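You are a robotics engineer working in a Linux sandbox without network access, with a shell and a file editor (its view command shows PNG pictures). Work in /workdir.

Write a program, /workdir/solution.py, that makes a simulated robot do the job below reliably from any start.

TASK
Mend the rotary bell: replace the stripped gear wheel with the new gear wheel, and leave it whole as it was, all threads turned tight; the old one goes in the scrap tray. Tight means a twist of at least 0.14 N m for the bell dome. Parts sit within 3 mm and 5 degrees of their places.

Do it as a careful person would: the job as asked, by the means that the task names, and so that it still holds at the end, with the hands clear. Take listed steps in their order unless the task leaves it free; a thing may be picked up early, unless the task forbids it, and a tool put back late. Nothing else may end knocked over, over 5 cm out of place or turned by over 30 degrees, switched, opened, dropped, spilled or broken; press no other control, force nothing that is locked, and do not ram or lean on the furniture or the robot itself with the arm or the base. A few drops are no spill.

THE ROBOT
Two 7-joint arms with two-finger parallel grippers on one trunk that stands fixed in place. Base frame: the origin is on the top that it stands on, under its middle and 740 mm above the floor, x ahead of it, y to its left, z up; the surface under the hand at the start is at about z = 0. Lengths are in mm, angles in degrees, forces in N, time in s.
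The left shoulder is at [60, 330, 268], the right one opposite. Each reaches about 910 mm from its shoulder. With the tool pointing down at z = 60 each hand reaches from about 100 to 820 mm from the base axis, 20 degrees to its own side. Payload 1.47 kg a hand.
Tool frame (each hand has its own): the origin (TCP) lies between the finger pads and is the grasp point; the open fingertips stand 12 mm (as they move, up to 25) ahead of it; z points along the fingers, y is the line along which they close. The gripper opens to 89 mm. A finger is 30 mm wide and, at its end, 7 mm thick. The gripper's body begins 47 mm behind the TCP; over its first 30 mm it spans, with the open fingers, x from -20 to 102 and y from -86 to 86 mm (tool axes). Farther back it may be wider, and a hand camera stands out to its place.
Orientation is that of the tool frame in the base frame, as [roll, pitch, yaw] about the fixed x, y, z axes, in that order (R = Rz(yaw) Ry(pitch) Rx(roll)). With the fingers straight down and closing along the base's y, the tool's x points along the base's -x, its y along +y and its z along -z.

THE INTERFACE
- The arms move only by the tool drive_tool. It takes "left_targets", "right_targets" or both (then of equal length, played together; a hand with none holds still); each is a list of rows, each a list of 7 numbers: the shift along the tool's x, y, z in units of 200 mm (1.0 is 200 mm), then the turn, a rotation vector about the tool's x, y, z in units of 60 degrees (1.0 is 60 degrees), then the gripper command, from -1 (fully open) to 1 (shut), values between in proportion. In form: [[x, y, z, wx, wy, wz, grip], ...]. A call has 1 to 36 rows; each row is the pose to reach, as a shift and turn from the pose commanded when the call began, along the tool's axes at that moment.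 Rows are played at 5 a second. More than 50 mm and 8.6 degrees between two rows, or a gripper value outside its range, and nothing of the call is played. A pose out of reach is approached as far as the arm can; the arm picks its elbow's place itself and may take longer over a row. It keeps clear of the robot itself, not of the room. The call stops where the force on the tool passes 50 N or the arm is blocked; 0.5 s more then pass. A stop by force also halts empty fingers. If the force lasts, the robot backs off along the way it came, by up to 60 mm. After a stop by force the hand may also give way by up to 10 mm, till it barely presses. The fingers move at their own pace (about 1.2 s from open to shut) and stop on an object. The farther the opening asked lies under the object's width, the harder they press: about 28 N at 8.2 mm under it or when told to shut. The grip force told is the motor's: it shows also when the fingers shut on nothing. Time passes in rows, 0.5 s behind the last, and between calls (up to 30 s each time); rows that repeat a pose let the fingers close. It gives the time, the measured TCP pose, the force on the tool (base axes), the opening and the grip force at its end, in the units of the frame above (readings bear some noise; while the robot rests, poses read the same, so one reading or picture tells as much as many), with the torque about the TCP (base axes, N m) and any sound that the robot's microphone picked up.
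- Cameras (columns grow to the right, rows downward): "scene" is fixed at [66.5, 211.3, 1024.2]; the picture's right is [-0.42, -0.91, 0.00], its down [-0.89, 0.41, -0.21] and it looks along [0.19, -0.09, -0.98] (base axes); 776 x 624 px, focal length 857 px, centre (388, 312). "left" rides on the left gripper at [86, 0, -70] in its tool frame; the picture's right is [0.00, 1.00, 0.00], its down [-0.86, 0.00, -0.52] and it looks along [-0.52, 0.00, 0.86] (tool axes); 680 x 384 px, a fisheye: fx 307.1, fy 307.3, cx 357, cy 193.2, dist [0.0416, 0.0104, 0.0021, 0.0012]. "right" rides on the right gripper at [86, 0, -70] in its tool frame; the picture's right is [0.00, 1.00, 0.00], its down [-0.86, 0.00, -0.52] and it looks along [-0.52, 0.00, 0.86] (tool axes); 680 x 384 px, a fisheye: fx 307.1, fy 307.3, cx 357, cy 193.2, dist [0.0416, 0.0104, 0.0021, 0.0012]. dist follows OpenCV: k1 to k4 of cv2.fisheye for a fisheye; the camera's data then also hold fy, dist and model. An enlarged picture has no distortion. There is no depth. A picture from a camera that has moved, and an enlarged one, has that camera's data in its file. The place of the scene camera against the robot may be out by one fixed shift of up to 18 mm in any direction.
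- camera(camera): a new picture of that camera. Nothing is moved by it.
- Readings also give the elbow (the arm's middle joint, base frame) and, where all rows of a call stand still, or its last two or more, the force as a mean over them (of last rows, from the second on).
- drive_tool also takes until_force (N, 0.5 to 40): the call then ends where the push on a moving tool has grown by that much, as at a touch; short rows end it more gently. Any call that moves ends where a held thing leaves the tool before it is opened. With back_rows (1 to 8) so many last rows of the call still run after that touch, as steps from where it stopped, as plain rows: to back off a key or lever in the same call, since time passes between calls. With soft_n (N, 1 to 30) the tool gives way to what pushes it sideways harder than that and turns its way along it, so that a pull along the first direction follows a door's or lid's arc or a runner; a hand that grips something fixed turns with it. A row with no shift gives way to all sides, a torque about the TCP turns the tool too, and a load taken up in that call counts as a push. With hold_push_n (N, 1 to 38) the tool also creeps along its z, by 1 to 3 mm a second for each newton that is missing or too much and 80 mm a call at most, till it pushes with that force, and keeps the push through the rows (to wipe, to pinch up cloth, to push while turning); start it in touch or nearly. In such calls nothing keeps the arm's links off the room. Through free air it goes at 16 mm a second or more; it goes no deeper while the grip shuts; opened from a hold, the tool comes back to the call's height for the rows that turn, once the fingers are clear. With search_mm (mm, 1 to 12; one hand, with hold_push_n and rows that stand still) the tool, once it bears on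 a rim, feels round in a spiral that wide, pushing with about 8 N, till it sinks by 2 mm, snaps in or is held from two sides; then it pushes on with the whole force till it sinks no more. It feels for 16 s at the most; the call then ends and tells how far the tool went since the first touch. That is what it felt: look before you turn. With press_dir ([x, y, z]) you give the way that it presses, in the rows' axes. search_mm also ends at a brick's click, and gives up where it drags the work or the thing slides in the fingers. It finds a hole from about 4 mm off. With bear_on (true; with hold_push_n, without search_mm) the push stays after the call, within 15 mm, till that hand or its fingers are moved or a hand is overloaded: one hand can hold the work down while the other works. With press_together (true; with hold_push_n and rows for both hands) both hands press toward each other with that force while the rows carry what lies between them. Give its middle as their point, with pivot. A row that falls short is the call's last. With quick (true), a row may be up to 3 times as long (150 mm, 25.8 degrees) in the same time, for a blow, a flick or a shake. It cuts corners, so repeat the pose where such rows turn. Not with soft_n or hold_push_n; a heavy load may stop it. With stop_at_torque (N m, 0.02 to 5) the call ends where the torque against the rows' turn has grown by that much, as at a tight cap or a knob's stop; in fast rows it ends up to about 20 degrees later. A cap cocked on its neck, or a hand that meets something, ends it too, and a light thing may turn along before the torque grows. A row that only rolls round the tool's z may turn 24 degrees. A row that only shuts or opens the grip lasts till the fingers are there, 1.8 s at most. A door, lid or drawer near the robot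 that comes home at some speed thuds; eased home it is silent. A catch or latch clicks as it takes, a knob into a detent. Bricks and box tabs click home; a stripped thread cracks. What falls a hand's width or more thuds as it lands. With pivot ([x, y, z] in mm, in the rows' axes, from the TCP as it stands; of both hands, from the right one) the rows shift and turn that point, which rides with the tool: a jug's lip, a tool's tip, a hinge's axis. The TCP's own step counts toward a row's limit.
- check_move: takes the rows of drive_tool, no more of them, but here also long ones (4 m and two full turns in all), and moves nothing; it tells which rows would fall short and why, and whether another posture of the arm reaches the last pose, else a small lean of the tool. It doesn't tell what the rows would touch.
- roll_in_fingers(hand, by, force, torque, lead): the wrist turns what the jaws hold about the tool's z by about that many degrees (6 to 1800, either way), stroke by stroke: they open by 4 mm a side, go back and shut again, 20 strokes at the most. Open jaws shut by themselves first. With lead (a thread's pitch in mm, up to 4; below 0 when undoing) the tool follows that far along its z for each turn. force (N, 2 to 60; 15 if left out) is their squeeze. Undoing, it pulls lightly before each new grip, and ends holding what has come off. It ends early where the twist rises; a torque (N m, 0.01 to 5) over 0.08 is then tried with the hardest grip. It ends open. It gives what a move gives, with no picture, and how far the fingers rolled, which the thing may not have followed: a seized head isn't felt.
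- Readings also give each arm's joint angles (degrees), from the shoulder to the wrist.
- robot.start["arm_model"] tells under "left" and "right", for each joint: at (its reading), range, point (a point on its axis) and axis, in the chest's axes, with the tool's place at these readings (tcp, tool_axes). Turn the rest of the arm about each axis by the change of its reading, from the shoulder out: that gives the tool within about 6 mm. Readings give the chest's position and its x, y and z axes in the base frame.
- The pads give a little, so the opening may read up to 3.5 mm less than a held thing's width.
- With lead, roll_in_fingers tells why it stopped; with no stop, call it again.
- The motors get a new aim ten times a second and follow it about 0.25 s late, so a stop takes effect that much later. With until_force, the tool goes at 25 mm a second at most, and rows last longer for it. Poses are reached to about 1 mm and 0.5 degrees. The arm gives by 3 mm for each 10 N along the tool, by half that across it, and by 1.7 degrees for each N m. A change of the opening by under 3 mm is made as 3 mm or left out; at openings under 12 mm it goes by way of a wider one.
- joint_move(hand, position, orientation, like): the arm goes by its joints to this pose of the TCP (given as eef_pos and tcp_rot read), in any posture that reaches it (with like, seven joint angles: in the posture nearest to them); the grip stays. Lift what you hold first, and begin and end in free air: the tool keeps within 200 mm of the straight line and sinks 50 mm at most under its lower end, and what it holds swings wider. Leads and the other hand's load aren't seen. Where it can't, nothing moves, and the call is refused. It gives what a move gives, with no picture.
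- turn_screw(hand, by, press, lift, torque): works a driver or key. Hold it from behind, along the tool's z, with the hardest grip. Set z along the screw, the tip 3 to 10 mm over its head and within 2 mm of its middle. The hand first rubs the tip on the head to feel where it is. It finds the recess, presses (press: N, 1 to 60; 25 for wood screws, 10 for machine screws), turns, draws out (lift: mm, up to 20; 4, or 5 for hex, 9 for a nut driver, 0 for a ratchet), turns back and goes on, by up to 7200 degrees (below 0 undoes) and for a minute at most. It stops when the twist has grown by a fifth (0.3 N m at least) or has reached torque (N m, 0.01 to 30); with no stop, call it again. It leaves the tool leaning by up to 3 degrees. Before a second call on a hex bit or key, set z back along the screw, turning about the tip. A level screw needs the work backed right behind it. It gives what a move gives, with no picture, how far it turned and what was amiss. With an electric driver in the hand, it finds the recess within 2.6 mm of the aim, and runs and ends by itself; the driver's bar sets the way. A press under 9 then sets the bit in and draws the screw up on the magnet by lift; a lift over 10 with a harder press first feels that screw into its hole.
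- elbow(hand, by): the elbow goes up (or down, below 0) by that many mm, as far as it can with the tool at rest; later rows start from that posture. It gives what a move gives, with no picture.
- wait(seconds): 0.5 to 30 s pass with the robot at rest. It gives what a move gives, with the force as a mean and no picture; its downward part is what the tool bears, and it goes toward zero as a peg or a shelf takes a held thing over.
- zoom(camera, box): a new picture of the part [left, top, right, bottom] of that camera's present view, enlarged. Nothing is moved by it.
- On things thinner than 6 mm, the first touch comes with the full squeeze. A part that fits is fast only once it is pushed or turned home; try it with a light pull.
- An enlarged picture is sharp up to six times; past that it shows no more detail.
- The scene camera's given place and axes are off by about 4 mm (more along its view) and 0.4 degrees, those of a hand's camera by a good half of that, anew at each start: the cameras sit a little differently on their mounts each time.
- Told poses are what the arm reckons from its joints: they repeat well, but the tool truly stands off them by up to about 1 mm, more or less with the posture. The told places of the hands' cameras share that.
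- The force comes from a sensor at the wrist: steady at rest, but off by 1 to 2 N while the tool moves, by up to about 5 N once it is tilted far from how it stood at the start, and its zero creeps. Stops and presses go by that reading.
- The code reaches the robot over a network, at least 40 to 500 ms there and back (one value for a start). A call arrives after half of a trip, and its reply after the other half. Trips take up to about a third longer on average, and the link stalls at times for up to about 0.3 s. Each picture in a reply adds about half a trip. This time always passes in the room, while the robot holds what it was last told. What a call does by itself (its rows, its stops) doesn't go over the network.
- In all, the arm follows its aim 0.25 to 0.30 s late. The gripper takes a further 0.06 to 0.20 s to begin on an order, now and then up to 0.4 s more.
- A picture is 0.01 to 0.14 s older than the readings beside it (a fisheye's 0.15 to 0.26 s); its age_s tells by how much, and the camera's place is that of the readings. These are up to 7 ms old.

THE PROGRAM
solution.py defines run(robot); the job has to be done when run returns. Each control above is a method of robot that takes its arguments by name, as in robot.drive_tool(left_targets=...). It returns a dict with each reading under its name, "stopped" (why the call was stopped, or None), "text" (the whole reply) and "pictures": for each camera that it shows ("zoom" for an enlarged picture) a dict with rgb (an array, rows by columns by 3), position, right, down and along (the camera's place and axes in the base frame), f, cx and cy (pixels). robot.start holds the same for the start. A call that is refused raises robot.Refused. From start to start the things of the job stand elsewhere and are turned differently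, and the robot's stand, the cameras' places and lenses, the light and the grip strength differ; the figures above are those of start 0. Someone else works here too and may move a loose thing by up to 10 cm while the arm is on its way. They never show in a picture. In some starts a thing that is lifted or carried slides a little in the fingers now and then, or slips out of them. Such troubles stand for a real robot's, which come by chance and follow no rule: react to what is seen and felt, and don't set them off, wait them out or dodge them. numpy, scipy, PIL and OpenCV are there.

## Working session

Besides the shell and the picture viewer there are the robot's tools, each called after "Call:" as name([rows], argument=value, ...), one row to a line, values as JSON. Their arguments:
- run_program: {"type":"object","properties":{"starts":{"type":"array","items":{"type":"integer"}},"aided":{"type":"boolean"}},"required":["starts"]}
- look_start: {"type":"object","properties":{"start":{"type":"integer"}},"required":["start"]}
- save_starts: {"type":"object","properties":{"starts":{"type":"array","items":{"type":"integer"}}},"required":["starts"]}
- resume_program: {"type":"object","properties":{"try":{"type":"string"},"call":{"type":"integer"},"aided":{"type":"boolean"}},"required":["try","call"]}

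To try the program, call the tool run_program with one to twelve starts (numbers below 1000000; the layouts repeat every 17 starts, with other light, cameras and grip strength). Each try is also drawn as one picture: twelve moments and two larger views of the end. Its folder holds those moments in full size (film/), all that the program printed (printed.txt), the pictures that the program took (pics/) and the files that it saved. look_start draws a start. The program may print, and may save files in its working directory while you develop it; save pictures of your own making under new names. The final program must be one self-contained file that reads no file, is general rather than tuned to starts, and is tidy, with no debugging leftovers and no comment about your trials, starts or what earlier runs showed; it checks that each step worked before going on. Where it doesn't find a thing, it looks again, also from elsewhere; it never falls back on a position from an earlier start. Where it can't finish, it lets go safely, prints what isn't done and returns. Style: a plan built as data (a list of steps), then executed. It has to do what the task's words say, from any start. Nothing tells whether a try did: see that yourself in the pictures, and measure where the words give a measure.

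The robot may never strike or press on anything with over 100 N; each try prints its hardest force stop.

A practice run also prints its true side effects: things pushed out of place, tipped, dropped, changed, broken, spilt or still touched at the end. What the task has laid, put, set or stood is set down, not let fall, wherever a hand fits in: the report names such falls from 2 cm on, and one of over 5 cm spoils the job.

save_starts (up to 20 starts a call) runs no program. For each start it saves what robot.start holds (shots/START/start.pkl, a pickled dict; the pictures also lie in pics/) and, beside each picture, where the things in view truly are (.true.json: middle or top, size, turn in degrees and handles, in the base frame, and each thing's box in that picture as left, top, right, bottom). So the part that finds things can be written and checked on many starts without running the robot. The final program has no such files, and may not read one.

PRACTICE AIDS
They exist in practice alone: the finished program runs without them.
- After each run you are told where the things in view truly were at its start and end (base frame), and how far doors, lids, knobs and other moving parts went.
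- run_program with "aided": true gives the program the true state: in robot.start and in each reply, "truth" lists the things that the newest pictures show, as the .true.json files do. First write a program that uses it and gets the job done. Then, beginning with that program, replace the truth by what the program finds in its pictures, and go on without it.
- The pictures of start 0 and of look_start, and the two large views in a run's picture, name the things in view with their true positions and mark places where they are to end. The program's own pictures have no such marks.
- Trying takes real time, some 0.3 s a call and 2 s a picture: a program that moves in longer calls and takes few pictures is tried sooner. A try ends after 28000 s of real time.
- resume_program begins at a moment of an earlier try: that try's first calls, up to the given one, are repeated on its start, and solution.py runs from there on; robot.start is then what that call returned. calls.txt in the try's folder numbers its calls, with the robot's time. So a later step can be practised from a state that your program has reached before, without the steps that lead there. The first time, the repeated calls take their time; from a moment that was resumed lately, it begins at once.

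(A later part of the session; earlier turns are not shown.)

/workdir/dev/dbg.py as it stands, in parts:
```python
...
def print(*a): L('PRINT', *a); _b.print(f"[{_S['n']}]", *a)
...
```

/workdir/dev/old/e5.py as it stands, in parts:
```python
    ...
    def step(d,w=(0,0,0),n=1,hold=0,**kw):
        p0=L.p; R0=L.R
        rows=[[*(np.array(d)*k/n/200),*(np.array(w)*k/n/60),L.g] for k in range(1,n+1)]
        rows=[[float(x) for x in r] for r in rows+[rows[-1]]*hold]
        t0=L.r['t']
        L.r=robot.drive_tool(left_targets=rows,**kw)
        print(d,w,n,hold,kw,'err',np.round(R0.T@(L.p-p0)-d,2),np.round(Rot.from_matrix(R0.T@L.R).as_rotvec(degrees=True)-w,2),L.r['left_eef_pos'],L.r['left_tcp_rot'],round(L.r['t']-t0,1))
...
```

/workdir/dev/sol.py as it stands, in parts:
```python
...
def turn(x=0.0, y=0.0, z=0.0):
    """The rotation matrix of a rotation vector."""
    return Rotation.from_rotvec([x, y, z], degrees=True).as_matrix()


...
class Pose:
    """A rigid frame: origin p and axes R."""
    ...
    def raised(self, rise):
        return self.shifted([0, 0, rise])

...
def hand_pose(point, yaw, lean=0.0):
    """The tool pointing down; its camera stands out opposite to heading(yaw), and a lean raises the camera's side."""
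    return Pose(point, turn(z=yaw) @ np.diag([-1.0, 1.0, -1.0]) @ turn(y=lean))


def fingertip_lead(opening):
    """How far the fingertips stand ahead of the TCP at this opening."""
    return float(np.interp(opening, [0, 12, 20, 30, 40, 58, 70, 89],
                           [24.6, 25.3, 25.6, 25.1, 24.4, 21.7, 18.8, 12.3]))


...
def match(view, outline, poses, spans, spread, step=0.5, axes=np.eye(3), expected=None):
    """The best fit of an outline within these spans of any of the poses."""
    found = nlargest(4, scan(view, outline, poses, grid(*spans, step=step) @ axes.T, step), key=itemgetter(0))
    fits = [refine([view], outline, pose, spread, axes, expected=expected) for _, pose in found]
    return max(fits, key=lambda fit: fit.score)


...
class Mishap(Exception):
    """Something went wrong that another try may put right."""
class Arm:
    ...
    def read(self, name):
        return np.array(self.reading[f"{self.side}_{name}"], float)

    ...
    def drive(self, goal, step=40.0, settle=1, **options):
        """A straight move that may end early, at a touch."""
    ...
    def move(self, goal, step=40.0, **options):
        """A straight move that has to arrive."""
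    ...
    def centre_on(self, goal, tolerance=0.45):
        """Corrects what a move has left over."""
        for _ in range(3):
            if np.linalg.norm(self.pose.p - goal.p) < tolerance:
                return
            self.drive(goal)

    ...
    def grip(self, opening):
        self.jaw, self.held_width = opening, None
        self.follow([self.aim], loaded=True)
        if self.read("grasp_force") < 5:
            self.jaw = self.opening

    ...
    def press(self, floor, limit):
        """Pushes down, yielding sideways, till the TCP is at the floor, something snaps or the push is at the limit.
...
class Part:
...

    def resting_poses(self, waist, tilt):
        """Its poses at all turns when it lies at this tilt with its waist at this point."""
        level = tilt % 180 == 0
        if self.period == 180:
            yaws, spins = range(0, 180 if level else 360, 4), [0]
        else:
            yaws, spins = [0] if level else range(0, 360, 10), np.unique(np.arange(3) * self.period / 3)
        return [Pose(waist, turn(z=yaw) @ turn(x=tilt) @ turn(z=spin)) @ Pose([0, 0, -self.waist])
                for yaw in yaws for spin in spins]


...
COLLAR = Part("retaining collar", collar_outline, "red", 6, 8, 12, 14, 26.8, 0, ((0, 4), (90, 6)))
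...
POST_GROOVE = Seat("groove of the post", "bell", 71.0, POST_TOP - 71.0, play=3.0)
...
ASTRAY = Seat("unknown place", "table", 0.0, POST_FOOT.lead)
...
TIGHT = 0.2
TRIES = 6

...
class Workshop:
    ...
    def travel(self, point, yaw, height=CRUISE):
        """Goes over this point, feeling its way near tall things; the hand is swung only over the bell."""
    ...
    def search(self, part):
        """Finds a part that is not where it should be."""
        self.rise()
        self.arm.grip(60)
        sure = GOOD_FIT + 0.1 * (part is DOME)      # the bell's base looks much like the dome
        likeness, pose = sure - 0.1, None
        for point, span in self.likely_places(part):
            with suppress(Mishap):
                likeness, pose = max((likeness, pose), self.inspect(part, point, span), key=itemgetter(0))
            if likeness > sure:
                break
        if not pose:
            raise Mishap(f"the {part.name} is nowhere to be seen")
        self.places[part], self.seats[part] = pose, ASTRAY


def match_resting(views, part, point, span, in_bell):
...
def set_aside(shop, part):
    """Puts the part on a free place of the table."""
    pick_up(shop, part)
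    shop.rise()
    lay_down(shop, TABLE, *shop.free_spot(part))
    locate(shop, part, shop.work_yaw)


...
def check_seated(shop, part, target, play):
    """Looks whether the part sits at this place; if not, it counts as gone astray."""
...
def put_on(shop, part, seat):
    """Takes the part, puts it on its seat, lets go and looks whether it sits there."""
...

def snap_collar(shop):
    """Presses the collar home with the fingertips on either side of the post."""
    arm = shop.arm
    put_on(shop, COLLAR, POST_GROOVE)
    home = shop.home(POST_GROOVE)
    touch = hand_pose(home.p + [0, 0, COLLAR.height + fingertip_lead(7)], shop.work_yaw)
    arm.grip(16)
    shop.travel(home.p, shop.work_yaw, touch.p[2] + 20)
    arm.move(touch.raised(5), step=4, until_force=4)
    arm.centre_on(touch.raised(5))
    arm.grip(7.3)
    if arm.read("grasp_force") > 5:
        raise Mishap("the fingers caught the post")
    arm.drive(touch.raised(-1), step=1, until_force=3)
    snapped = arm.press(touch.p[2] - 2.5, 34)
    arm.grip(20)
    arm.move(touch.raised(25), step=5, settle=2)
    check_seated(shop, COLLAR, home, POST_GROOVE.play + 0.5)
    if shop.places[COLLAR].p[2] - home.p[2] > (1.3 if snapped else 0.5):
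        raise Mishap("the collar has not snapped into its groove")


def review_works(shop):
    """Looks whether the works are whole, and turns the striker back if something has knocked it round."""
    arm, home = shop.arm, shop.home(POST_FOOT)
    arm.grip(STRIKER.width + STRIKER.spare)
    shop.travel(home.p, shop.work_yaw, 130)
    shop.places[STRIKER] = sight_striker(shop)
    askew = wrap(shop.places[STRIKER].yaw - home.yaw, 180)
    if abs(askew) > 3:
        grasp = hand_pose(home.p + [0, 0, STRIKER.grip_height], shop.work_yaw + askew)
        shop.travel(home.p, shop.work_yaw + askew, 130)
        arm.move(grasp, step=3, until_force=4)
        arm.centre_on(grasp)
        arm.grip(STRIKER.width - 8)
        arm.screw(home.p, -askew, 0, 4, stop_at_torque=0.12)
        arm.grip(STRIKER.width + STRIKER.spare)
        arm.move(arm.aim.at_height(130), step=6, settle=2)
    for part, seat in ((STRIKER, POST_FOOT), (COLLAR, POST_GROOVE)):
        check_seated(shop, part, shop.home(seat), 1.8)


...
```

```bash
cd /workdir && cp dev/old/final_v8.py solution.py; awk '/===== snap the collar/{p=1} /===== start the dome/{p=0} p' runs/052_start313/log.txt | sed -E 's/ J \[.*//; s/ t=[0-9.]+\]/]/; s/rot \[[^]]*\]//' | cut -c1-220; echo; for d in runs/04[1-9]_start*; do [ -f $d/log.txt ] && awk -v d=$d '/===== snap the collar/{p=1} /===== start the dome/{p=0} p && /press>drive/ {match($0,/F \[[^]]*\]/); split(substr($0,RSTART+3,RLENGTH-4),f,", "); if (!z0) {z0=f[3]+1e-6}; if (f[3]-z0>m) m=f[3]-z0; n++; if ($0 ~ /snap[^_]/ && $0 ~ /\[\x27/) s++} END{printf "%s n=%d max=%.0f snap=%d; ", substr(d,6), n, m, s}' $d/log.txt; done
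```

```text
[326] ===== snap the collar home
[327] snap_collar>grip 1  pos [319.1, 19.8, 133.5]  F [-0.2, 0.0, 0.0] Tz 0.0 op 16.1 0.1 
[328] snap_collar>travel>move>drive 3  pos [317.8, 20.7, 124.4]  F [0.0, -0.3, 0.2] Tz 0.0 op 16.1 0.0 
[329] snap_collar>move>drive 5 {'until_force': 4} pos [319.0, 20.6, 108.6]  F [-0.2, -0.1, -0.1] Tz 0.01 op 16.1 0.0 
[330] snap_collar>centre_on>drive 2  pos [317.7, 20.0, 109.4]  F [-0.1, -0.2, 0.1] Tz 0.0 op 16.1 0.1 
[331] snap_collar>centre_on>drive 2  pos [318.7, 20.3, 109.1]  F [-0.1, -0.2, 0.1] Tz 0.01 op 16.1 0.1 
[332] snap_collar>centre_on>drive 2  pos [318.7, 20.3, 109.1]  F [0.0, -0.2, 0.0] Tz 0.01 op 16.1 0.0 
[333] snap_collar>grip 1  pos [317.9, 20.0, 109.1]  F [-0.1, -0.2, 0.1] Tz 0.01 op 7.9 0.1 
[334] snap_collar>drive 8 {'until_force': 3} pos [317.9, 19.9, 105.9]  F [-0.2, -0.1, 0.7] Tz 0.01 op 7.9 0.1 ['stopped in row 6: TOUCH']
[335] snap_collar>press>drive 4  pos [318.0, 19.8, 105.8]  F [-0.2, 0.0, 2.8] Tz 0.01 op 7.9 0.0 
[336] snap_collar>press>drive 4  pos [318.1, 19.7, 105.6]  F [-2.1, 2.0, 7.9] Tz 0.01 op 7.9 0.4 
[337] snap_collar>press>drive 5  pos [318.0, 19.8, 105.6]  F [-0.9, 1.3, 8.7] Tz 0.01 op 7.9 0.1 
[338] snap_collar>press>drive 5  pos [318.0, 19.8, 105.4]  F [-2.2, 2.8, 13.0] Tz 0.0 op 7.9 0.3 
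[339] snap_collar>press>drive 5  pos [318.1, 19.8, 105.4]  F [-2.5, 1.9, 15.0] Tz 0.01 op 7.9 0.4 
[340] snap_collar>press>drive 5  pos [318.3, 20.1, 105.1]  F [-1.4, 1.0, 15.9] Tz 0.0 op 7.9 0.0 
[341] snap_collar>press>drive 5  pos [318.2, 20.2, 105.0]  F [-0.7, 0.5, 18.9] Tz 0.01 op 7.9 0.1 
[342] snap_collar>press>drive 5  pos [317.7, 20.5, 104.1]  F [-0.2, -1.0, 18.4] Tz 0.0 op 7.9 0.1 ['heard: snap']
[343] snap_collar>press>drive 5  pos [317.8, 20.4, 104.4]  F [0.2, 0.0, 2.7] Tz 0.01 op 7.9 0.0 
[344] snap_collar>grip 1  pos [317.2, 20.3, 104.1]  F [0.1, -0.2, 0.0] Tz 0.0 op 19.9 0.1 
[345] snap_collar>move>drive 7  pos [317.8, 20.4, 129.1]  F [0.1, -0.3, -0.1] Tz 0.0 op 19.9 0.1 
[346] snap_collar>check_seated>sight_on_seat>close_view zoom
[346]    FIT sight_on_seat collar_outline [317.98  19.97  71.2 ] yaw -89.7 tilt 0.1 score 0.79
[346]    STATE cal [-0.02 -0.67  1.63] [-0.24  0.2   0.11] bell [318.21  20.22   0.  ] yaw -89.7 tilt 0.0 board [388.04 189.81  -0.53] yaw 90.0 tilt 0.0 tray [ 188. -166.    0.] yaw 50.2 tilt 0.0

041_start200 n=8 max=15 snap=1; 041_start201 n=8 max=15 snap=1; 041_start202 n=9 max=16 snap=1; 041_start203 n=11 max=20 snap=1; 041_start204 n=9 max=14 snap=1; 041_start205 n=11 max=23 snap=1; 041_start206 n=7 max=12 snap=1; 041_start207 n=8 max=14 snap=1; 041_start208 n=15 max=32 snap=0; 041_start209 n=9 max=15 snap=1; 041_start210 n=8 max=15 snap=1; 041_start211 n=9 max=16 snap=1; 042_start40 n=0 max=0 snap=0; 042_start41 n=0 max=0 snap=0; 042_start42 n=11 max=23 snap=1; 042_start43 n=8 max=15 snap=1; 042_start44 n=8 max=16 snap=1; 042_start45 n=9 max=15 snap=1; 042_start46 n=9 max=16 snap=1; 042_start47 n=8 max=15 snap=1; 043_start40 n=0 max=0 snap=0; 043_start41 n=9 max=19 snap=1; 043_start43 n=10 max=20 snap=1; 043_start44 n=8 max=16 snap=1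; 043_start48 n=8 max=15 snap=1; 043_start49 n=15 max=33 snap=0; 043_start50 n=0 max=0 snap=0; 043_start51 n=0 max=0 snap=0; 044_start50 n=0 max=0 snap=0; 045_start40 n=0 max=0 snap=0; 046_start51 n=0 max=0 snap=0; 047_start52 n=14 max=32 snap=0; 047_start53 n=15 max=35 snap=0; 047_start54 n=9 max=15 snap=1; 047_start55 n=9 max=16 snap=1; 047_start56 n=0 max=0 snap=0; 047_start57 n=0 max=0 snap=0; 047_start58 n=9 max=17 snap=1; 047_start59 n=8 max=18 snap=1; 048_start57 n=0 max=0 snap=0; 049_start60 n=14 max=30 snap=1; 049_start61 n=14 max=32 snap=0; 049_start62 n=16 max=34 snap=0; 049_start63 n=12 max=29 snap=1; 049_start64 n=9 max=17 snap=1; 049_start65 n=12 max=30 snap=0; 049_start66 n=8 max=16 snap=1; 049_start67 n=9 max=16 snap=1; 
```

```bash
cd /workdir && for r in 041_start208 043_start49 047_start52 049_start62; do echo "== $r"; grep -n "heard" runs/$r/log.txt | sed -E 's/ pos .*op [0-9.]+ [0-9.]+//; s/ J \[.*//' | cut -c1-140; done; for r in 041_start208 049_start62; do echo "== $r"; awk '/===== snap the collar/{p=1} /===== start the dome/{p=0} p' runs/$r/log.txt | sed -E 's/ J \[.*//; s/ t=[0-9.]+\]/]/; s/rot \[[^]]*\]//; s/snap_collar>//' | tail -n +8 | grep -v STATE| cut -c1-160; done
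```

```text
== 041_start208
134:[113 t=201.8] pick_up>take_standing>move>drive 9  ['heard: pop']
136:[115 t=205.1] find_board>travel>move>drive 7  ['heard: thud', 'stopped in row 5: the held thing left the tool; the commanded pose is now
== 043_start49
152:[112 t=212.5] take_standing>move>drive>_follow2 9  ['heard: pop']
156:[114 t=217.5] move>drive>_follow2>drive_tool 9  ['heard: thud']
723:[529 t=1027.4] move>drive>_follow2>drive_tool 7  ['heard: thud']
== 047_start52
163:[117 t=181.0] take_standing>move>drive>_follow2 9  ['heard: pop']
361:[235 t=345.8] move>drive>_follow2>drive_tool 7  ['heard: thud']
== 049_start62
191:[144 t=244.7] take_standing>move>drive>_follow2 9  ['heard: pop']
195:[146 t=248.5] move>drive>_follow2>drive_tool 9  ['heard: thud']
412:[291 t=445.1] move>drive>_follow2>drive_tool 9  ['heard: thud']
== 041_start208
[363] press>drive 4  pos [318.0, 19.0, 103.9]  F [-0.3, 0.2, 4.8] Tz -0.03 op 6.8 0.2 
[364] press>drive 4  pos [318.1, 18.9, 103.8]  F [-2.1, 2.2, 9.8] Tz -0.02 op 7.3 0.6 
[365] press>drive 5  pos [317.9, 18.9, 103.8]  F [-0.9, 1.5, 10.7] Tz -0.02 op 6.8 0.0 
[366] press>drive 5  pos [318.0, 19.0, 103.7]  F [-1.7, 1.4, 14.4] Tz -0.02 op 7.3 1.0 
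[367] press>drive 5  pos [317.8, 19.0, 103.7]  F [-0.4, 0.6, 15.6] Tz -0.02 op 6.8 0.3 
[368] press>drive 5  pos [317.6, 19.1, 103.7]  F [0.5, 0.2, 18.7] Tz -0.02 op 6.8 0.0 
[369] press>drive 5  pos [317.5, 19.3, 103.6]  F [0.5, -0.8, 20.1] Tz -0.03 op 7.3 0.1 
[370] press>drive 5  pos [317.3, 19.4, 103.7]  F [1.4, -1.1, 23.1] Tz -0.02 op 7.3 0.5 
[371] press>drive 5  pos [317.2, 19.3, 103.6]  F [0.9, -0.6, 25.2] Tz -0.03 op 7.3 0.5 
[372] press>drive 5  pos [317.0, 19.4, 103.5]  F [1.3, -0.5, 28.2] Tz -0.03 op 7.7 1.5 
[373] press>drive 5  pos [316.8, 19.5, 103.5]  F [0.9, -0.9, 29.7] Tz -0.02 op 7.7 2.1 
[374] press>drive 5  pos [316.8, 19.7, 103.5]  F [0.4, -1.7, 31.1] Tz -0.02 op 7.7 2.3 
[375] press>drive 5  pos [316.7, 19.7, 103.7]  F [1.8, -0.1, 34.8] Tz 0.0 op 7.3 5.6 
[376] press>drive 5  pos [317.4, 19.8, 103.6]  F [1.0, -1.3, 36.6] Tz -0.02 op 5.3 3.8 
[377] press>drive 10  pos [317.9, 19.4, 103.9]  F [1.6, -0.1, 2.7] Tz -0.02 op 4.8 4.4 
[378] grip 1  pos [316.8, 19.3, 102.7]  F [0.2, -0.7, -0.2] Tz -0.02 op 20.0 0.1 
[379] move>drive 8  pos [317.4, 19.2, 128.3]  F [0.3, -0.8, -0.5] Tz -0.02 op 20.0 0.1 
[380] check_seated>sight_on_seat>close_view zoom
[380]    FIT sight_on_seat collar_outline [318.    19.2   70.17] yaw -90.1 tilt 1.0 score 0.81
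== 049_start62
[540] grip>_follow2 1  pos [317.8, -28.9, 108.4]  F [-0.1, -0.7, 0.5] Tz 0.03 op 6.9 0.0 
[541] drive>_follow2 7 {'until_force': 3} pos [317.8, -28.2, 103.9]  F [0.0, -0.6, 1.1] Tz 0.04 op 6.9 0.1 ['stopped in row 7: TOUCH']
[541]       TRUTH retaining collar [318.0, -30.0, 75.0] -67.0 179
[542] press>drive>_follow2 4  pos [317.9, -28.4, 103.9]  F [-0.6, 0.0, 2.9] Tz 0.04 op 6.9 0.0 
[543] press>drive>_follow2 4  pos [318.0, -28.7, 103.7]  F [-1.9, 1.6, 7.4] Tz 0.03 op 7.2 0.5 
[543]       TRUTH bell striker [318.0, -30.0, 64.0] -90.0 1
[544] press>drive>_follow2 5  pos [318.0, -28.6, 103.7]  F [-2.0, 1.0, 9.0] Tz 0.03 op 7.2 0.1 
[545] press>drive>_follow2 5  pos [317.8, -28.6, 103.7]  F [-1.4, 1.5, 12.1] Tz 0.03 op 7.2 0.1 
[546] press>drive>_follow2 5  pos [317.8, -28.5, 103.6]  F [-1.5, 0.5, 13.3] Tz 0.04 op 7.2 0.2 
[547] press>drive>_follow2 5  pos [317.7, -28.5, 103.6]  F [-0.4, 0.8, 16.3] Tz 0.03 op 7.2 0.2 
[547]       TRUTH bell striker [318.0, -30.0, 64.0] -90.0 0
[547]       TRUTH retaining collar [318.0, -30.0, 75.0] -67.0 180
[548] press>drive>_follow2 5  pos [317.6, -28.4, 103.6]  F [-0.2, -0.1, 17.6] Tz 0.03 op 6.9 0.1 
[549] press>drive>_follow2 5  pos [317.6, -28.2, 103.5]  F [0.0, -1.3, 18.7] Tz 0.04 op 6.9 0.0 
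[550] press>drive>_follow2 5  pos [317.4, -28.4, 103.5]  F [0.2, 0.1, 22.5] Tz 0.04 op 7.2 0.6 
[551] press>drive>_follow2 5  pos [317.3, -28.3, 103.4]  F [0.4, -0.6, 23.8] Tz 0.04 op 7.2 0.0 
[552] press>drive>_follow2 5  pos [317.4, -28.1, 103.4]  F [-0.1, -1.0, 27.2] Tz 0.04 op 7.2 0.3 
[553] press>drive>_follow2 5  pos [317.0, -27.9, 103.4]  F [0.9, -1.3, 28.4] Tz 0.03 op 7.2 0.7 
[554] press>drive>_follow2 5  pos [316.9, -27.8, 103.4]  F [0.7, -1.3, 31.8] Tz 0.03 op 7.5 1.4 
[555] press>drive>_follow2 5  pos [317.0, -27.9, 103.4]  F [0.3, -0.8, 33.7] Tz 0.03 op 7.5 1.4 
[555]       TRUTH retaining collar [318.0, -30.0, 75.0] -67.0 179
[556] press>drive>_follow2 5  pos [317.0, -27.8, 103.3]  F [-0.8, -0.5, 37.4] Tz 0.04 op 7.5 1.5 
[556]       TRUTH bell striker [318.0, -30.0, 64.0] -90.0 1
[557] press>drive>_follow2 10  pos [317.7, -27.8, 104.0]  F [0.1, -2.2, 3.0] Tz 0.02 op 6.9 0.0 
[558] grip>_follow2 1  pos [317.4, -27.3, 103.5]  F [-0.2, -0.6, 0.4] Tz 0.03 op 20.1 0.2 
[558]       TRUTH bell striker [318.0, -30.0, 64.0] -90.0 0
[558]       TRUTH retaining collar [318.0, -30.0, 75.0] -67.0 180
[559] move>drive>_follow2 8  pos [317.8, -27.9, 128.7]  F [0.1, -0.8, 0.3] Tz 0.03 op 20.1 0.2 
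[560] check_seated>sight_on_seat>close_view zoom
[560]    FIT sight_on_seat collar_outline [317.72 -28.94  70.41] yaw -89.9 tilt 0.6 score 0.80
```

```bash
cd /workdir && for d in runs/0[2-5]*_start*; do [ -f $d/log.txt ] && grep -q "===== snap the collar" $d/log.txt && awk -v d=$d '/===== put the collar back/{q=1} /TRUTH retaining collar/{tilt=$NF; z=$(NF-2)} q && /heard: snap/ {s++} /===== start the dome/{if(!done){printf "%s snap=%d tilt=%s z=%s\n", substr(d,6), s, tilt, z}; done=1}' $d/log.txt; done | awk '{k=$2" "($3=="tilt="?"notruth":(substr($3,6)+0>90?"flipped":"up")); c[k]++; if ($2=="snap=0"||substr($3,6)+0>90) print} END{for(k in c) print k, c[k]}'; awk '/===== put the collar back/{p=1} /===== snap the collar/{p=0} p' runs/049_start62/log.txt | sed -E 's/ J \[.*//; s/ t=[0-9.]+\]/]/; s/rot \[[^]]*\]//' | tail -22 | cut -c1-170; python3 - <<'E'
import json,glob
f=sorted(glob.glob('/workdir/runs/049_start62/pics/*.true.json')) or sorted(glob.glob('/workdir/shots/*/pics/*.true.json'))
print(len(f), f[:2])
E
```

```text
030_start0 snap=0 tilt=180 z=75.0]
041_start208 snap=0 tilt= z=
043_start49 snap=0 tilt=180 z=75.0]
047_start52 snap=0 tilt=180 z=75.0]
047_start53 snap=0 tilt=180 z=75.0]
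049_start61 snap=0 tilt=180 z=75.0]
049_start62 snap=0 tilt=180 z=75.0]
049_start65 snap=0 tilt=180 z=75.0]
snap=0 flipped 7
snap=1 notruth 12
snap=1 up 52
snap=0 notruth 1
[521]    FIT sight_in_hand collar_outline [318.25 -28.37 114.47] yaw -54.9 tilt 0.5 score 0.88
[521]    GRASP retaining collar [-0.09  0.2  26.62] -> [ 0.03  0.05 27.28] lean [-0.5  0. ] turn [-0.1  0.6 -0. ]
[522] lower>move>drive>_follow2 3 {'until_force': 6} pos [318.3, -28.5, 121.6]  F [-0.1, -0.9, 0.6] Tz 0.03 op 11.1 24.1 
[522]       TRUTH retaining collar [318.0, -29.0, 99.0] -67.0 179
[523] lower>move>drive>_follow2 3  pos [318.3, -28.6, 118.7]  F [-0.2, -0.8, 0.5] Tz 0.03 op 11.1 24.4 
[523]       TRUTH retaining collar [318.0, -29.0, 96.0] -67.0 179
[524] lower>move>drive>_follow2 2  pos [317.3, -29.0, 115.5]  F [0.0, -1.0, 0.4] Tz 0.04 op 11.1 24.1 
[524]       TRUTH retaining collar [317.0, -30.0, 93.0] -67.0 179
[525] lower>move>drive>_follow2 2  pos [318.2, -28.9, 113.4]  F [-0.1, -1.0, 0.5] Tz 0.04 op 11.1 23.5 
[525]       TRUTH retaining collar [318.0, -29.0, 91.0] -67.0 179
[526] lower>centre_on>drive>_follow2 2  pos [318.2, -29.0, 113.5]  F [0.0, -1.0, 0.6] Tz 0.03 op 11.1 24.1 
[527] lower>centre_on>drive>_follow2 2  pos [318.2, -29.0, 113.5]  F [-0.1, -1.0, 0.6] Tz 0.04 op 11.1 24.4 
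[528] lower>centre_on>drive>_follow2 2  pos [316.9, -29.0, 114.9]  F [0.0, -0.9, 0.4] Tz 0.04 op 11.1 24.7 
[528]       TRUTH retaining collar [317.0, -30.0, 92.0] -67.0 179
[529] put_on>lower>drive>_follow2 16 {'until_force': 3} pos [318.2, -29.1, 97.5]  F [0.2, -0.8, 0.9] Tz 0.03 op 11.1 24.1 ['stopped in row 16: TOUCH']
[529]       TRUTH retaining collar [318.0, -30.0, 75.0] -67.0 180
[530] put_on>open_fingers>grip>_follow2 1  pos [318.2, -29.1, 97.4]  F [0.2, -0.6, 0.5] Tz 0.03 op 25.5 0.1 
[531] open_fingers>move>drive>_follow2 4  pos [318.2, -29.1, 109.6]  F [0.2, -0.9, 0.5] Tz 0.03 op 25.5 0.1 
[532] put_on>move>drive>_follow2 4  pos [318.0, -29.0, 133.6]  F [0.1, -0.8, 0.5] Tz 0.03 op 25.5 0.1 
[533] put_on>check_seated>sight_on_seat>close_view zoom
[533]    FIT sight_on_seat collar_outline [318.1  -28.65  70.47] yaw -54.9 tilt 0.7 score 0.86
[533]    STATE cal [1.9  0.38 2.01] [-0.05  0.05  0.06] bell [317.83 -28.64   0.  ] yaw -89.9 tilt 0.0 board [387.93 140.74  -0.53] yaw 89.9 tilt 0.0 tray [410.  -8.   0.
51 ['/workdir/shots/0/pics/000_left.true.json', '/workdir/shots/0/pics/000_right.true.json']
```

```bash
cd /workdir/runs && python3 - <<'E'
import re,glob,os
from PIL import Image, ImageDraw
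import numpy as np
def fits(run, who):
    out=[]
    sec=False
    for l in open(f'{run}/log.txt'):
        if '===== put the collar back' in l: sec=True
        if '===== snap the' in l: break
        if sec and f'FIT {who} collar' in l: out.append(int(re.match(r'\[(\d+)',l).group(1)))
    return out
rows=[]
for run in ['049_start61','049_start62','049_start65','049_start64','049_start66','049_start67']:
    n=fits(run,'sight_in_hand')[-1]; m=fits(run,'sight')[-1]
    row=[]
    # pictures are numbered by call incl. injected ones: find via order of zooms
    zs=sorted(glob.glob(f'{run}/pics/*_zoom.png'), key=lambda p:int(os.path.basename(p).split('_')[0]))
    calls=[int(re.match(r'\[(\d+)',l).group(1)) for l in open(f'{run}/log.txt') if l.rstrip().endswith(' zoom')]
    print(run,len(zs),len(calls))
    for k in (m,n):
        im=Image.open(zs[calls.index(k)]).convert('RGB'); w,h=im.size
        im=im.crop((w//5,h//5,w*4//5,h*4//5)).resize((330,330),Image.LANCZOS)
        a=np.asarray(im,float); a=255*(a/a.max())**0.6
        im=Image.fromarray(a.astype(np.uint8)); ImageDraw.Draw(im).text((3,3),f'{run} {k}',fill=(255,255,0)); row.append(im)
    rows.append(row)
M=Image.new('RGB',(330*6,660))
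for i,r in enumerate(rows):
    for j,im in enumerate(r): M.paste(im,(330*i,330*j))
M.save('/tmp/m.png')
E
```

```text
049_start61 70 70
049_start62 81 81
049_start65 90 90
049_start64 70 70
049_start66 109 109
049_start67 102 102
```

View /tmp/m.png

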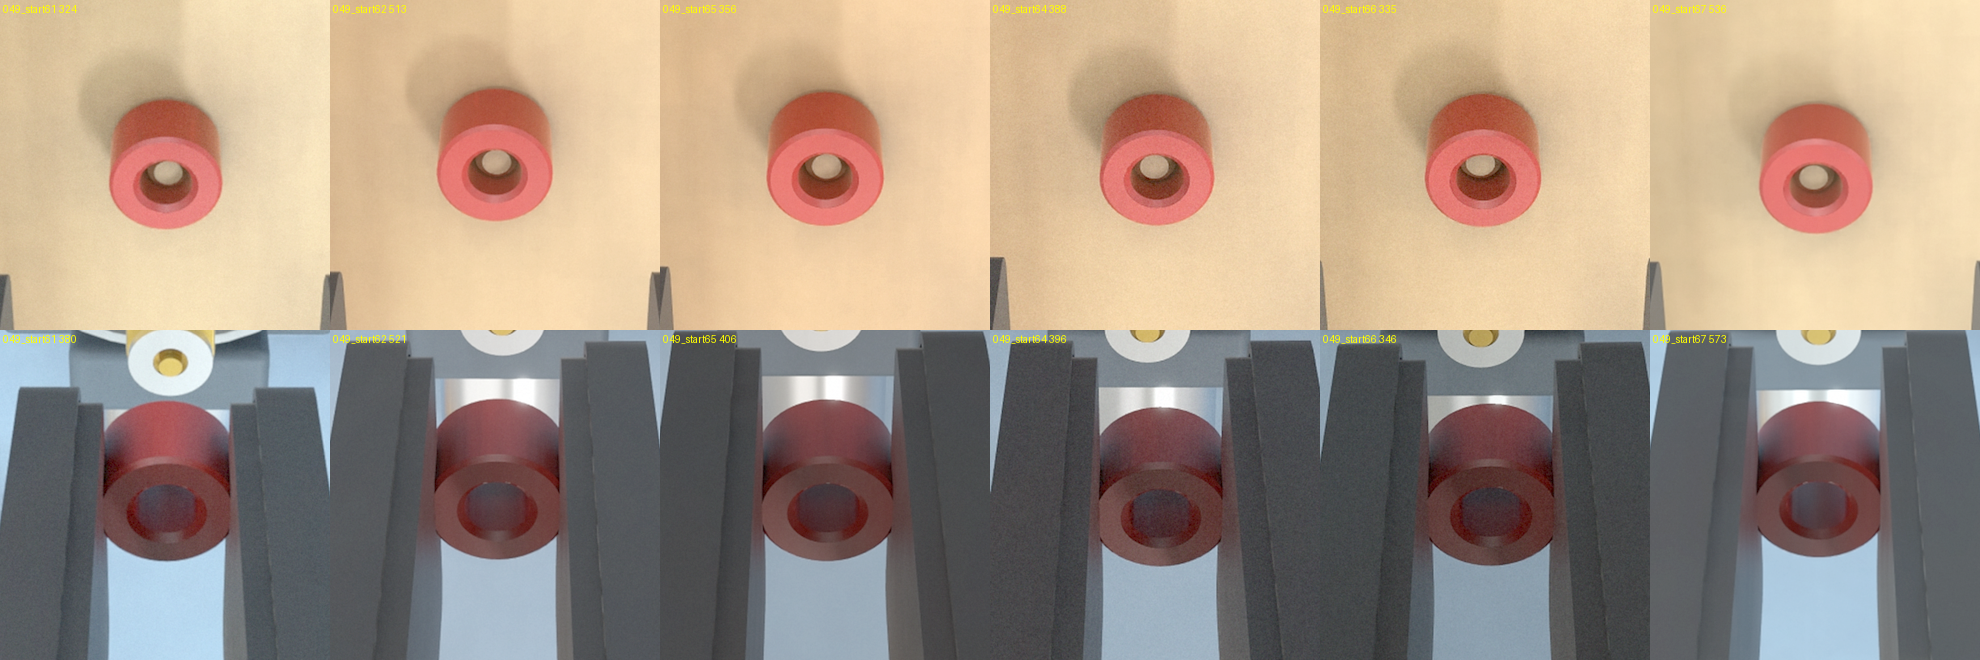

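```bash
cd /workdir && for d in runs/0[3-5]*_start*; do [ -f $d/log.txt ] && grep -q "===== snap the collar" $d/log.txt && awk -v d=$d '/===== put the collar back/{q=1} /===== start the dome/{q=0} q && /heard: snap/ {s++} q && /FIT sight_on_seat collar/ {match($0,/\[[ 0-9.-]*\] yaw/); n=split(substr($0,RSTART+1,RLENGTH-6),f," "); h=h" "f[3]} END{printf "%s snap=%d%s\n", substr(d,6), s, h}' $d/log.txt; done | awk '{print $2, $(NF-1), $NF}' | sort | awk '{a[$1]=a[$1]" "$2"/"$3} END{for(k in a) print k, a[k]}'; awk '/===== snap the collar/{p=1} /===== start the dome/{p=0} p' runs/041_start203/log.txt | sed -E 's/ J \[.*//; s/ t=[0-9.]+\]/]/; s/rot \[[^]]*\]//; s/snap_collar>//' | tail -n +6 | grep -v STATE| cut -c1-200; cat dev/x_inject.py
```

```text
snap=0  69.98/70.24 70.35/70.26 70.47/70.41 70.61/70.3 70.69/70.65 70.73/70.17 70.74/70.57 70.87/70.53
snap=1  71.57/70.6 71.67/70.72 71.74/70.89 71.76/70.67 71.77/70.88 71.86/70.87 71.88/70.86 71.88/71.03 71.88/71.11 71.9/70.83 71.93/70.7 71.94/70.98 71.97/71.06 72.01/70.77 72.04/70.7 72.05/71.22 72.07/70.97 72.08/71.2 72.09/70.66 72.09/70.96 72.1/71.22 72.15/71.35 72.16/71.38 72.17/70.68 72.18/70.76 72.19/71.15 72.22/71.31 72.23/71.09 72.23/71.16 72.24/70.87 72.24/71.13 72.29/71.14 72.33/70.94 72.39/71.07 72.44/71.41 72.44/71.48 72.52/71.09 72.52/71.28
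[283] grip 1  pos [268.8, 69.3, 108.9]  F [-0.1, 0.1, -0.6] Tz 0.01 op 8.1 0.1 
[284] drive 7 {'until_force': 3} pos [268.9, 69.0, 105.7]  F [0.0, 0.3, -0.1] Tz 0.0 op 8.1 0.0 ['stopped in row 5: TOUCH']
[285] press>drive 4  pos [268.9, 68.8, 105.5]  F [-0.1, 0.0, 2.0] Tz 0.0 op 8.1 0.4 
[286] press>drive 4  pos [269.1, 68.8, 105.1]  F [-2.1, 1.8, 6.6] Tz 0.0 op 8.4 1.1 
[287] press>drive 5  pos [268.9, 68.9, 105.1]  F [-1.5, 0.6, 8.1] Tz 0.01 op 8.4 1.0 
[288] press>drive 4  pos [268.9, 68.8, 104.9]  F [-2.1, 1.4, 10.5] Tz 0.0 op 8.4 1.6 
[289] press>drive 5  pos [268.8, 68.6, 104.6]  F [-1.4, 3.1, 14.4] Tz 0.0 op 8.4 1.4 
[290] press>drive 5  pos [268.8, 68.7, 104.7]  F [-0.4, 1.3, 15.1] Tz 0.0 op 8.7 1.8 
[291] press>drive 5  pos [268.7, 68.8, 104.6]  F [0.6, 1.7, 16.9] Tz 0.0 op 8.7 2.4 
[292] press>drive 5  pos [268.6, 68.9, 104.5]  F [0.5, 0.6, 19.9] Tz -0.01 op 8.7 2.1 
[293] press>drive 5  pos [268.6, 69.0, 104.3]  F [-0.2, 1.6, 22.2] Tz -0.01 op 9.3 2.6 
[294] press>drive 5  pos [267.8, 69.9, 104.5]  F [-0.6, 0.7, 1.4] Tz 0.0 op 8.1 0.6 ['heard: snap', 'stopped in row 5: the force on the tool passed its limit at 50 N (the readings are from after the s
[295] press>drive 2  pos [268.0, 69.4, 104.5]  F [-0.5, 0.4, 2.7] Tz 0.0 op 8.1 0.5 
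[296] grip 1  pos [268.2, 69.3, 104.0]  F [0.0, 0.0, -0.9] Tz 0.0 op 20.1 0.1 
[297] move>drive 7  pos [268.2, 69.3, 128.3]  F [0.2, -0.1, -0.9] Tz 0.0 op 20.1 0.0 
[298] check_seated>sight_on_seat>close_view zoom
[298]    FIT sight_on_seat collar_outline [268.61  69.66  71.06] yaw -89.6 tilt 0.5 score 0.82

_inject = dict(rng=None, steps=set(), armed=False)
_attempt_logged = attempt
def attempt(shop, step):
    _inject['armed'] = step.words in _inject['steps']
    return _attempt_logged(shop, step)
_follow = Arm.follow
class _Slipper:
    def __init__(s, robot): s.r = robot
    def drive_tool(s, left_targets, **kw):
        rng = _inject['rng']; k = int(rng.integers(0, len(left_targets) - 1)); jaw = left_targets[-1][6]
        rows = [list(r) for r in left_targets[:k + 4]]
        for r in rows[k:]: r[6] = max(-1, 1 - 2 * (_S['shop'].held.width + 14) / 89)
        s.r.drive_tool(left_targets=rows + [rows[-1]] * 2)
        L('INJECTED', _S['shop'].held.name)
        out = dict(s.r.drive_tool(left_targets=[[0, 0, 0, 0, 0, 0, jaw]])); out['stopped'] = 'the held thing left the tool'
        return out
def _follow2(arm, path, loaded=False, **options):
    shop = _S['shop']
    if (_inject['armed'] and shop and shop.held and arm.held_width and not loaded and not options and len(path) > 2
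            and np.linalg.norm(path[-1].p - arm.aim.p) > 25 and path[-1].p[2] > 100 and _inject['rng'].random() < 0.5):
        _inject['armed'] = False; real = arm.robot; arm.robot = _Slipper(real)
        try: return _follow(arm, path)
        finally: arm.robot = real
    return _follow(arm, path, loaded, **options)
Arm.follow = _follow2
_run_plain = _run
def _run(robot):
    rng = _inject['rng'] = np.random.default_rng(int(robot.start['pictures']['left']['rgb'].sum()) % 100000)
    steps = [s.words for s in PLAN if s.action in (set_aside, put_on, scrap, close_bell)]
    _inject['steps'] = set(rng.choice(steps, 4, replace=False))
    _run_plain(robot)
```

```bash
cd /workdir && cat runs/0[2-5]*_start*/log.txt | grep -o "heard: [a-z ,]*" | sort | uniq -c; python3 - <<'E'
def sub(p,a,b):
    s=open(p).read(); assert s.count(a)==1,(p,a); open(p,'w').write(s.replace(a,b))
sub('dev/src/f_parts.py','''    def resting_poses(self, waist, tilt):''','''    def end_for_end(self, pose):
        return pose @ Pose([0, 0, self.height], turn(x=180))

    def resting_poses(self, waist, tilt):''')
sub('dev/src/g_workshop.py','''            raise Mishap(f"the {part.name} is nowhere to be seen")
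''','''            raise Mishap(f"the {part.name} is nowhere to be seen")
        if part is COLLAR and pose.R[:, 2] @ self.places[part].R[:, 2] < -0.5:     # its ends look alike
            pose = part.end_for_end(pose)
''')
p='dev/src/h_actions.py'; s=open(p).read()
old=s[s.index('def snap_collar(shop):'):s.index('def review_works(shop):')]
new='''def press_collar(shop, home):
    """Presses on the collar with the fingertips on either side of the post; tells whether it snapped."""
    arm = shop.arm
    touch = hand_pose(home.p + [0, 0, COLLAR.height + fingertip_lead(7)], shop.work_yaw)
    arm.grip(16)
    shop.travel(home.p, shop.work_yaw, touch.p[2] + 20)
    arm.move(touch.raised(5), step=4, until_force=4)
    arm.centre_on(touch.raised(5))
    arm.grip(7.3)
    if arm.read("grasp_force") > 5:
        raise Mishap("the fingers caught the post")
    arm.drive(touch.raised(-1), step=1, until_force=3)
    snapped = arm.press(touch.p[2] - 2.5, 34)
    arm.grip(20)
    arm.move(touch.raised(25), step=5, settle=2)
    check_seated(shop, COLLAR, home, POST_GROOVE.play + 0.5)
    return snapped


def snap_collar(shop):
    """Snaps the collar home. Upside down it looks the same but slides on loosely; then it has to be turned over."""
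    home = shop.home(POST_GROOVE)
    put_on(shop, COLLAR, POST_GROOVE)
    for _ in range(3):
        if press_collar(shop, home):
            return
        if shop.places[COLLAR].p[2] < home.p[2] + 0.25:
            break
    set_aside(shop, COLLAR)
    shop.places[COLLAR], shop.seats[COLLAR] = COLLAR.end_for_end(shop.places[COLLAR]), ASTRAY
    raise Mishap("the collar did not snap, so it is taken to be upside down")


'''
open(p,'w').write(s.replace(old,new))
sub('dev/src/f_parts.py','TRIES = 6','TRIES = 8')
E
cat > dev/x_flip.py <<'E'

_attempt_logged2 = attempt
def attempt(shop, step):
    if step.words == "put the collar back":
        set_aside(shop, COLLAR)
        shop.places[COLLAR], shop.seats[COLLAR] = COLLAR.end_for_end(shop.places[COLLAR]), ASTRAY
    return _attempt_logged2(shop, step)
E
dev/build.sh dev/dbg.py dev/x_flip.py; awk 'length>120' dev/sol.py; cat dev/rec.sh
```

```text
     96 heard: pop
     64 heard: snap
     61 heard: thud
      1 heard: thud, thud
#!/bin/bash
# rec.sh RUN : recovery summary
python3 - "$1" <<'P'
import sys,re
L=open(f'/workdir/runs/{sys.argv[1]}/log.txt').read().split('\n')
N={'bell dome':'bell dome','retaining collar':'retaining collar','striker':'bell striker','stripped gear wheel':'stripped gear wheel','new gear wheel':'new gear wheel'}
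T={}
for l in L:
    m=re.search(r'TRUTH (.*?) (\[.*)',l)
    if m: T[m[1]]=m[2].replace('.0','')
    l2=re.sub(r' t=[\d.]+\]',']',re.sub(' +',' ',l))
    m=re.search(r'FIT inspect (.*?) (\[.*?\]) (\d+) -> .*? (tilt .*)',l2)
    if m: print(l2.split()[0],' insp',m[2],m[3],m[4],'| true',T.get(N[m[1]]))
    elif re.search('INJECTED|PRINT|Error',l2): print(l2[:150])
P
```

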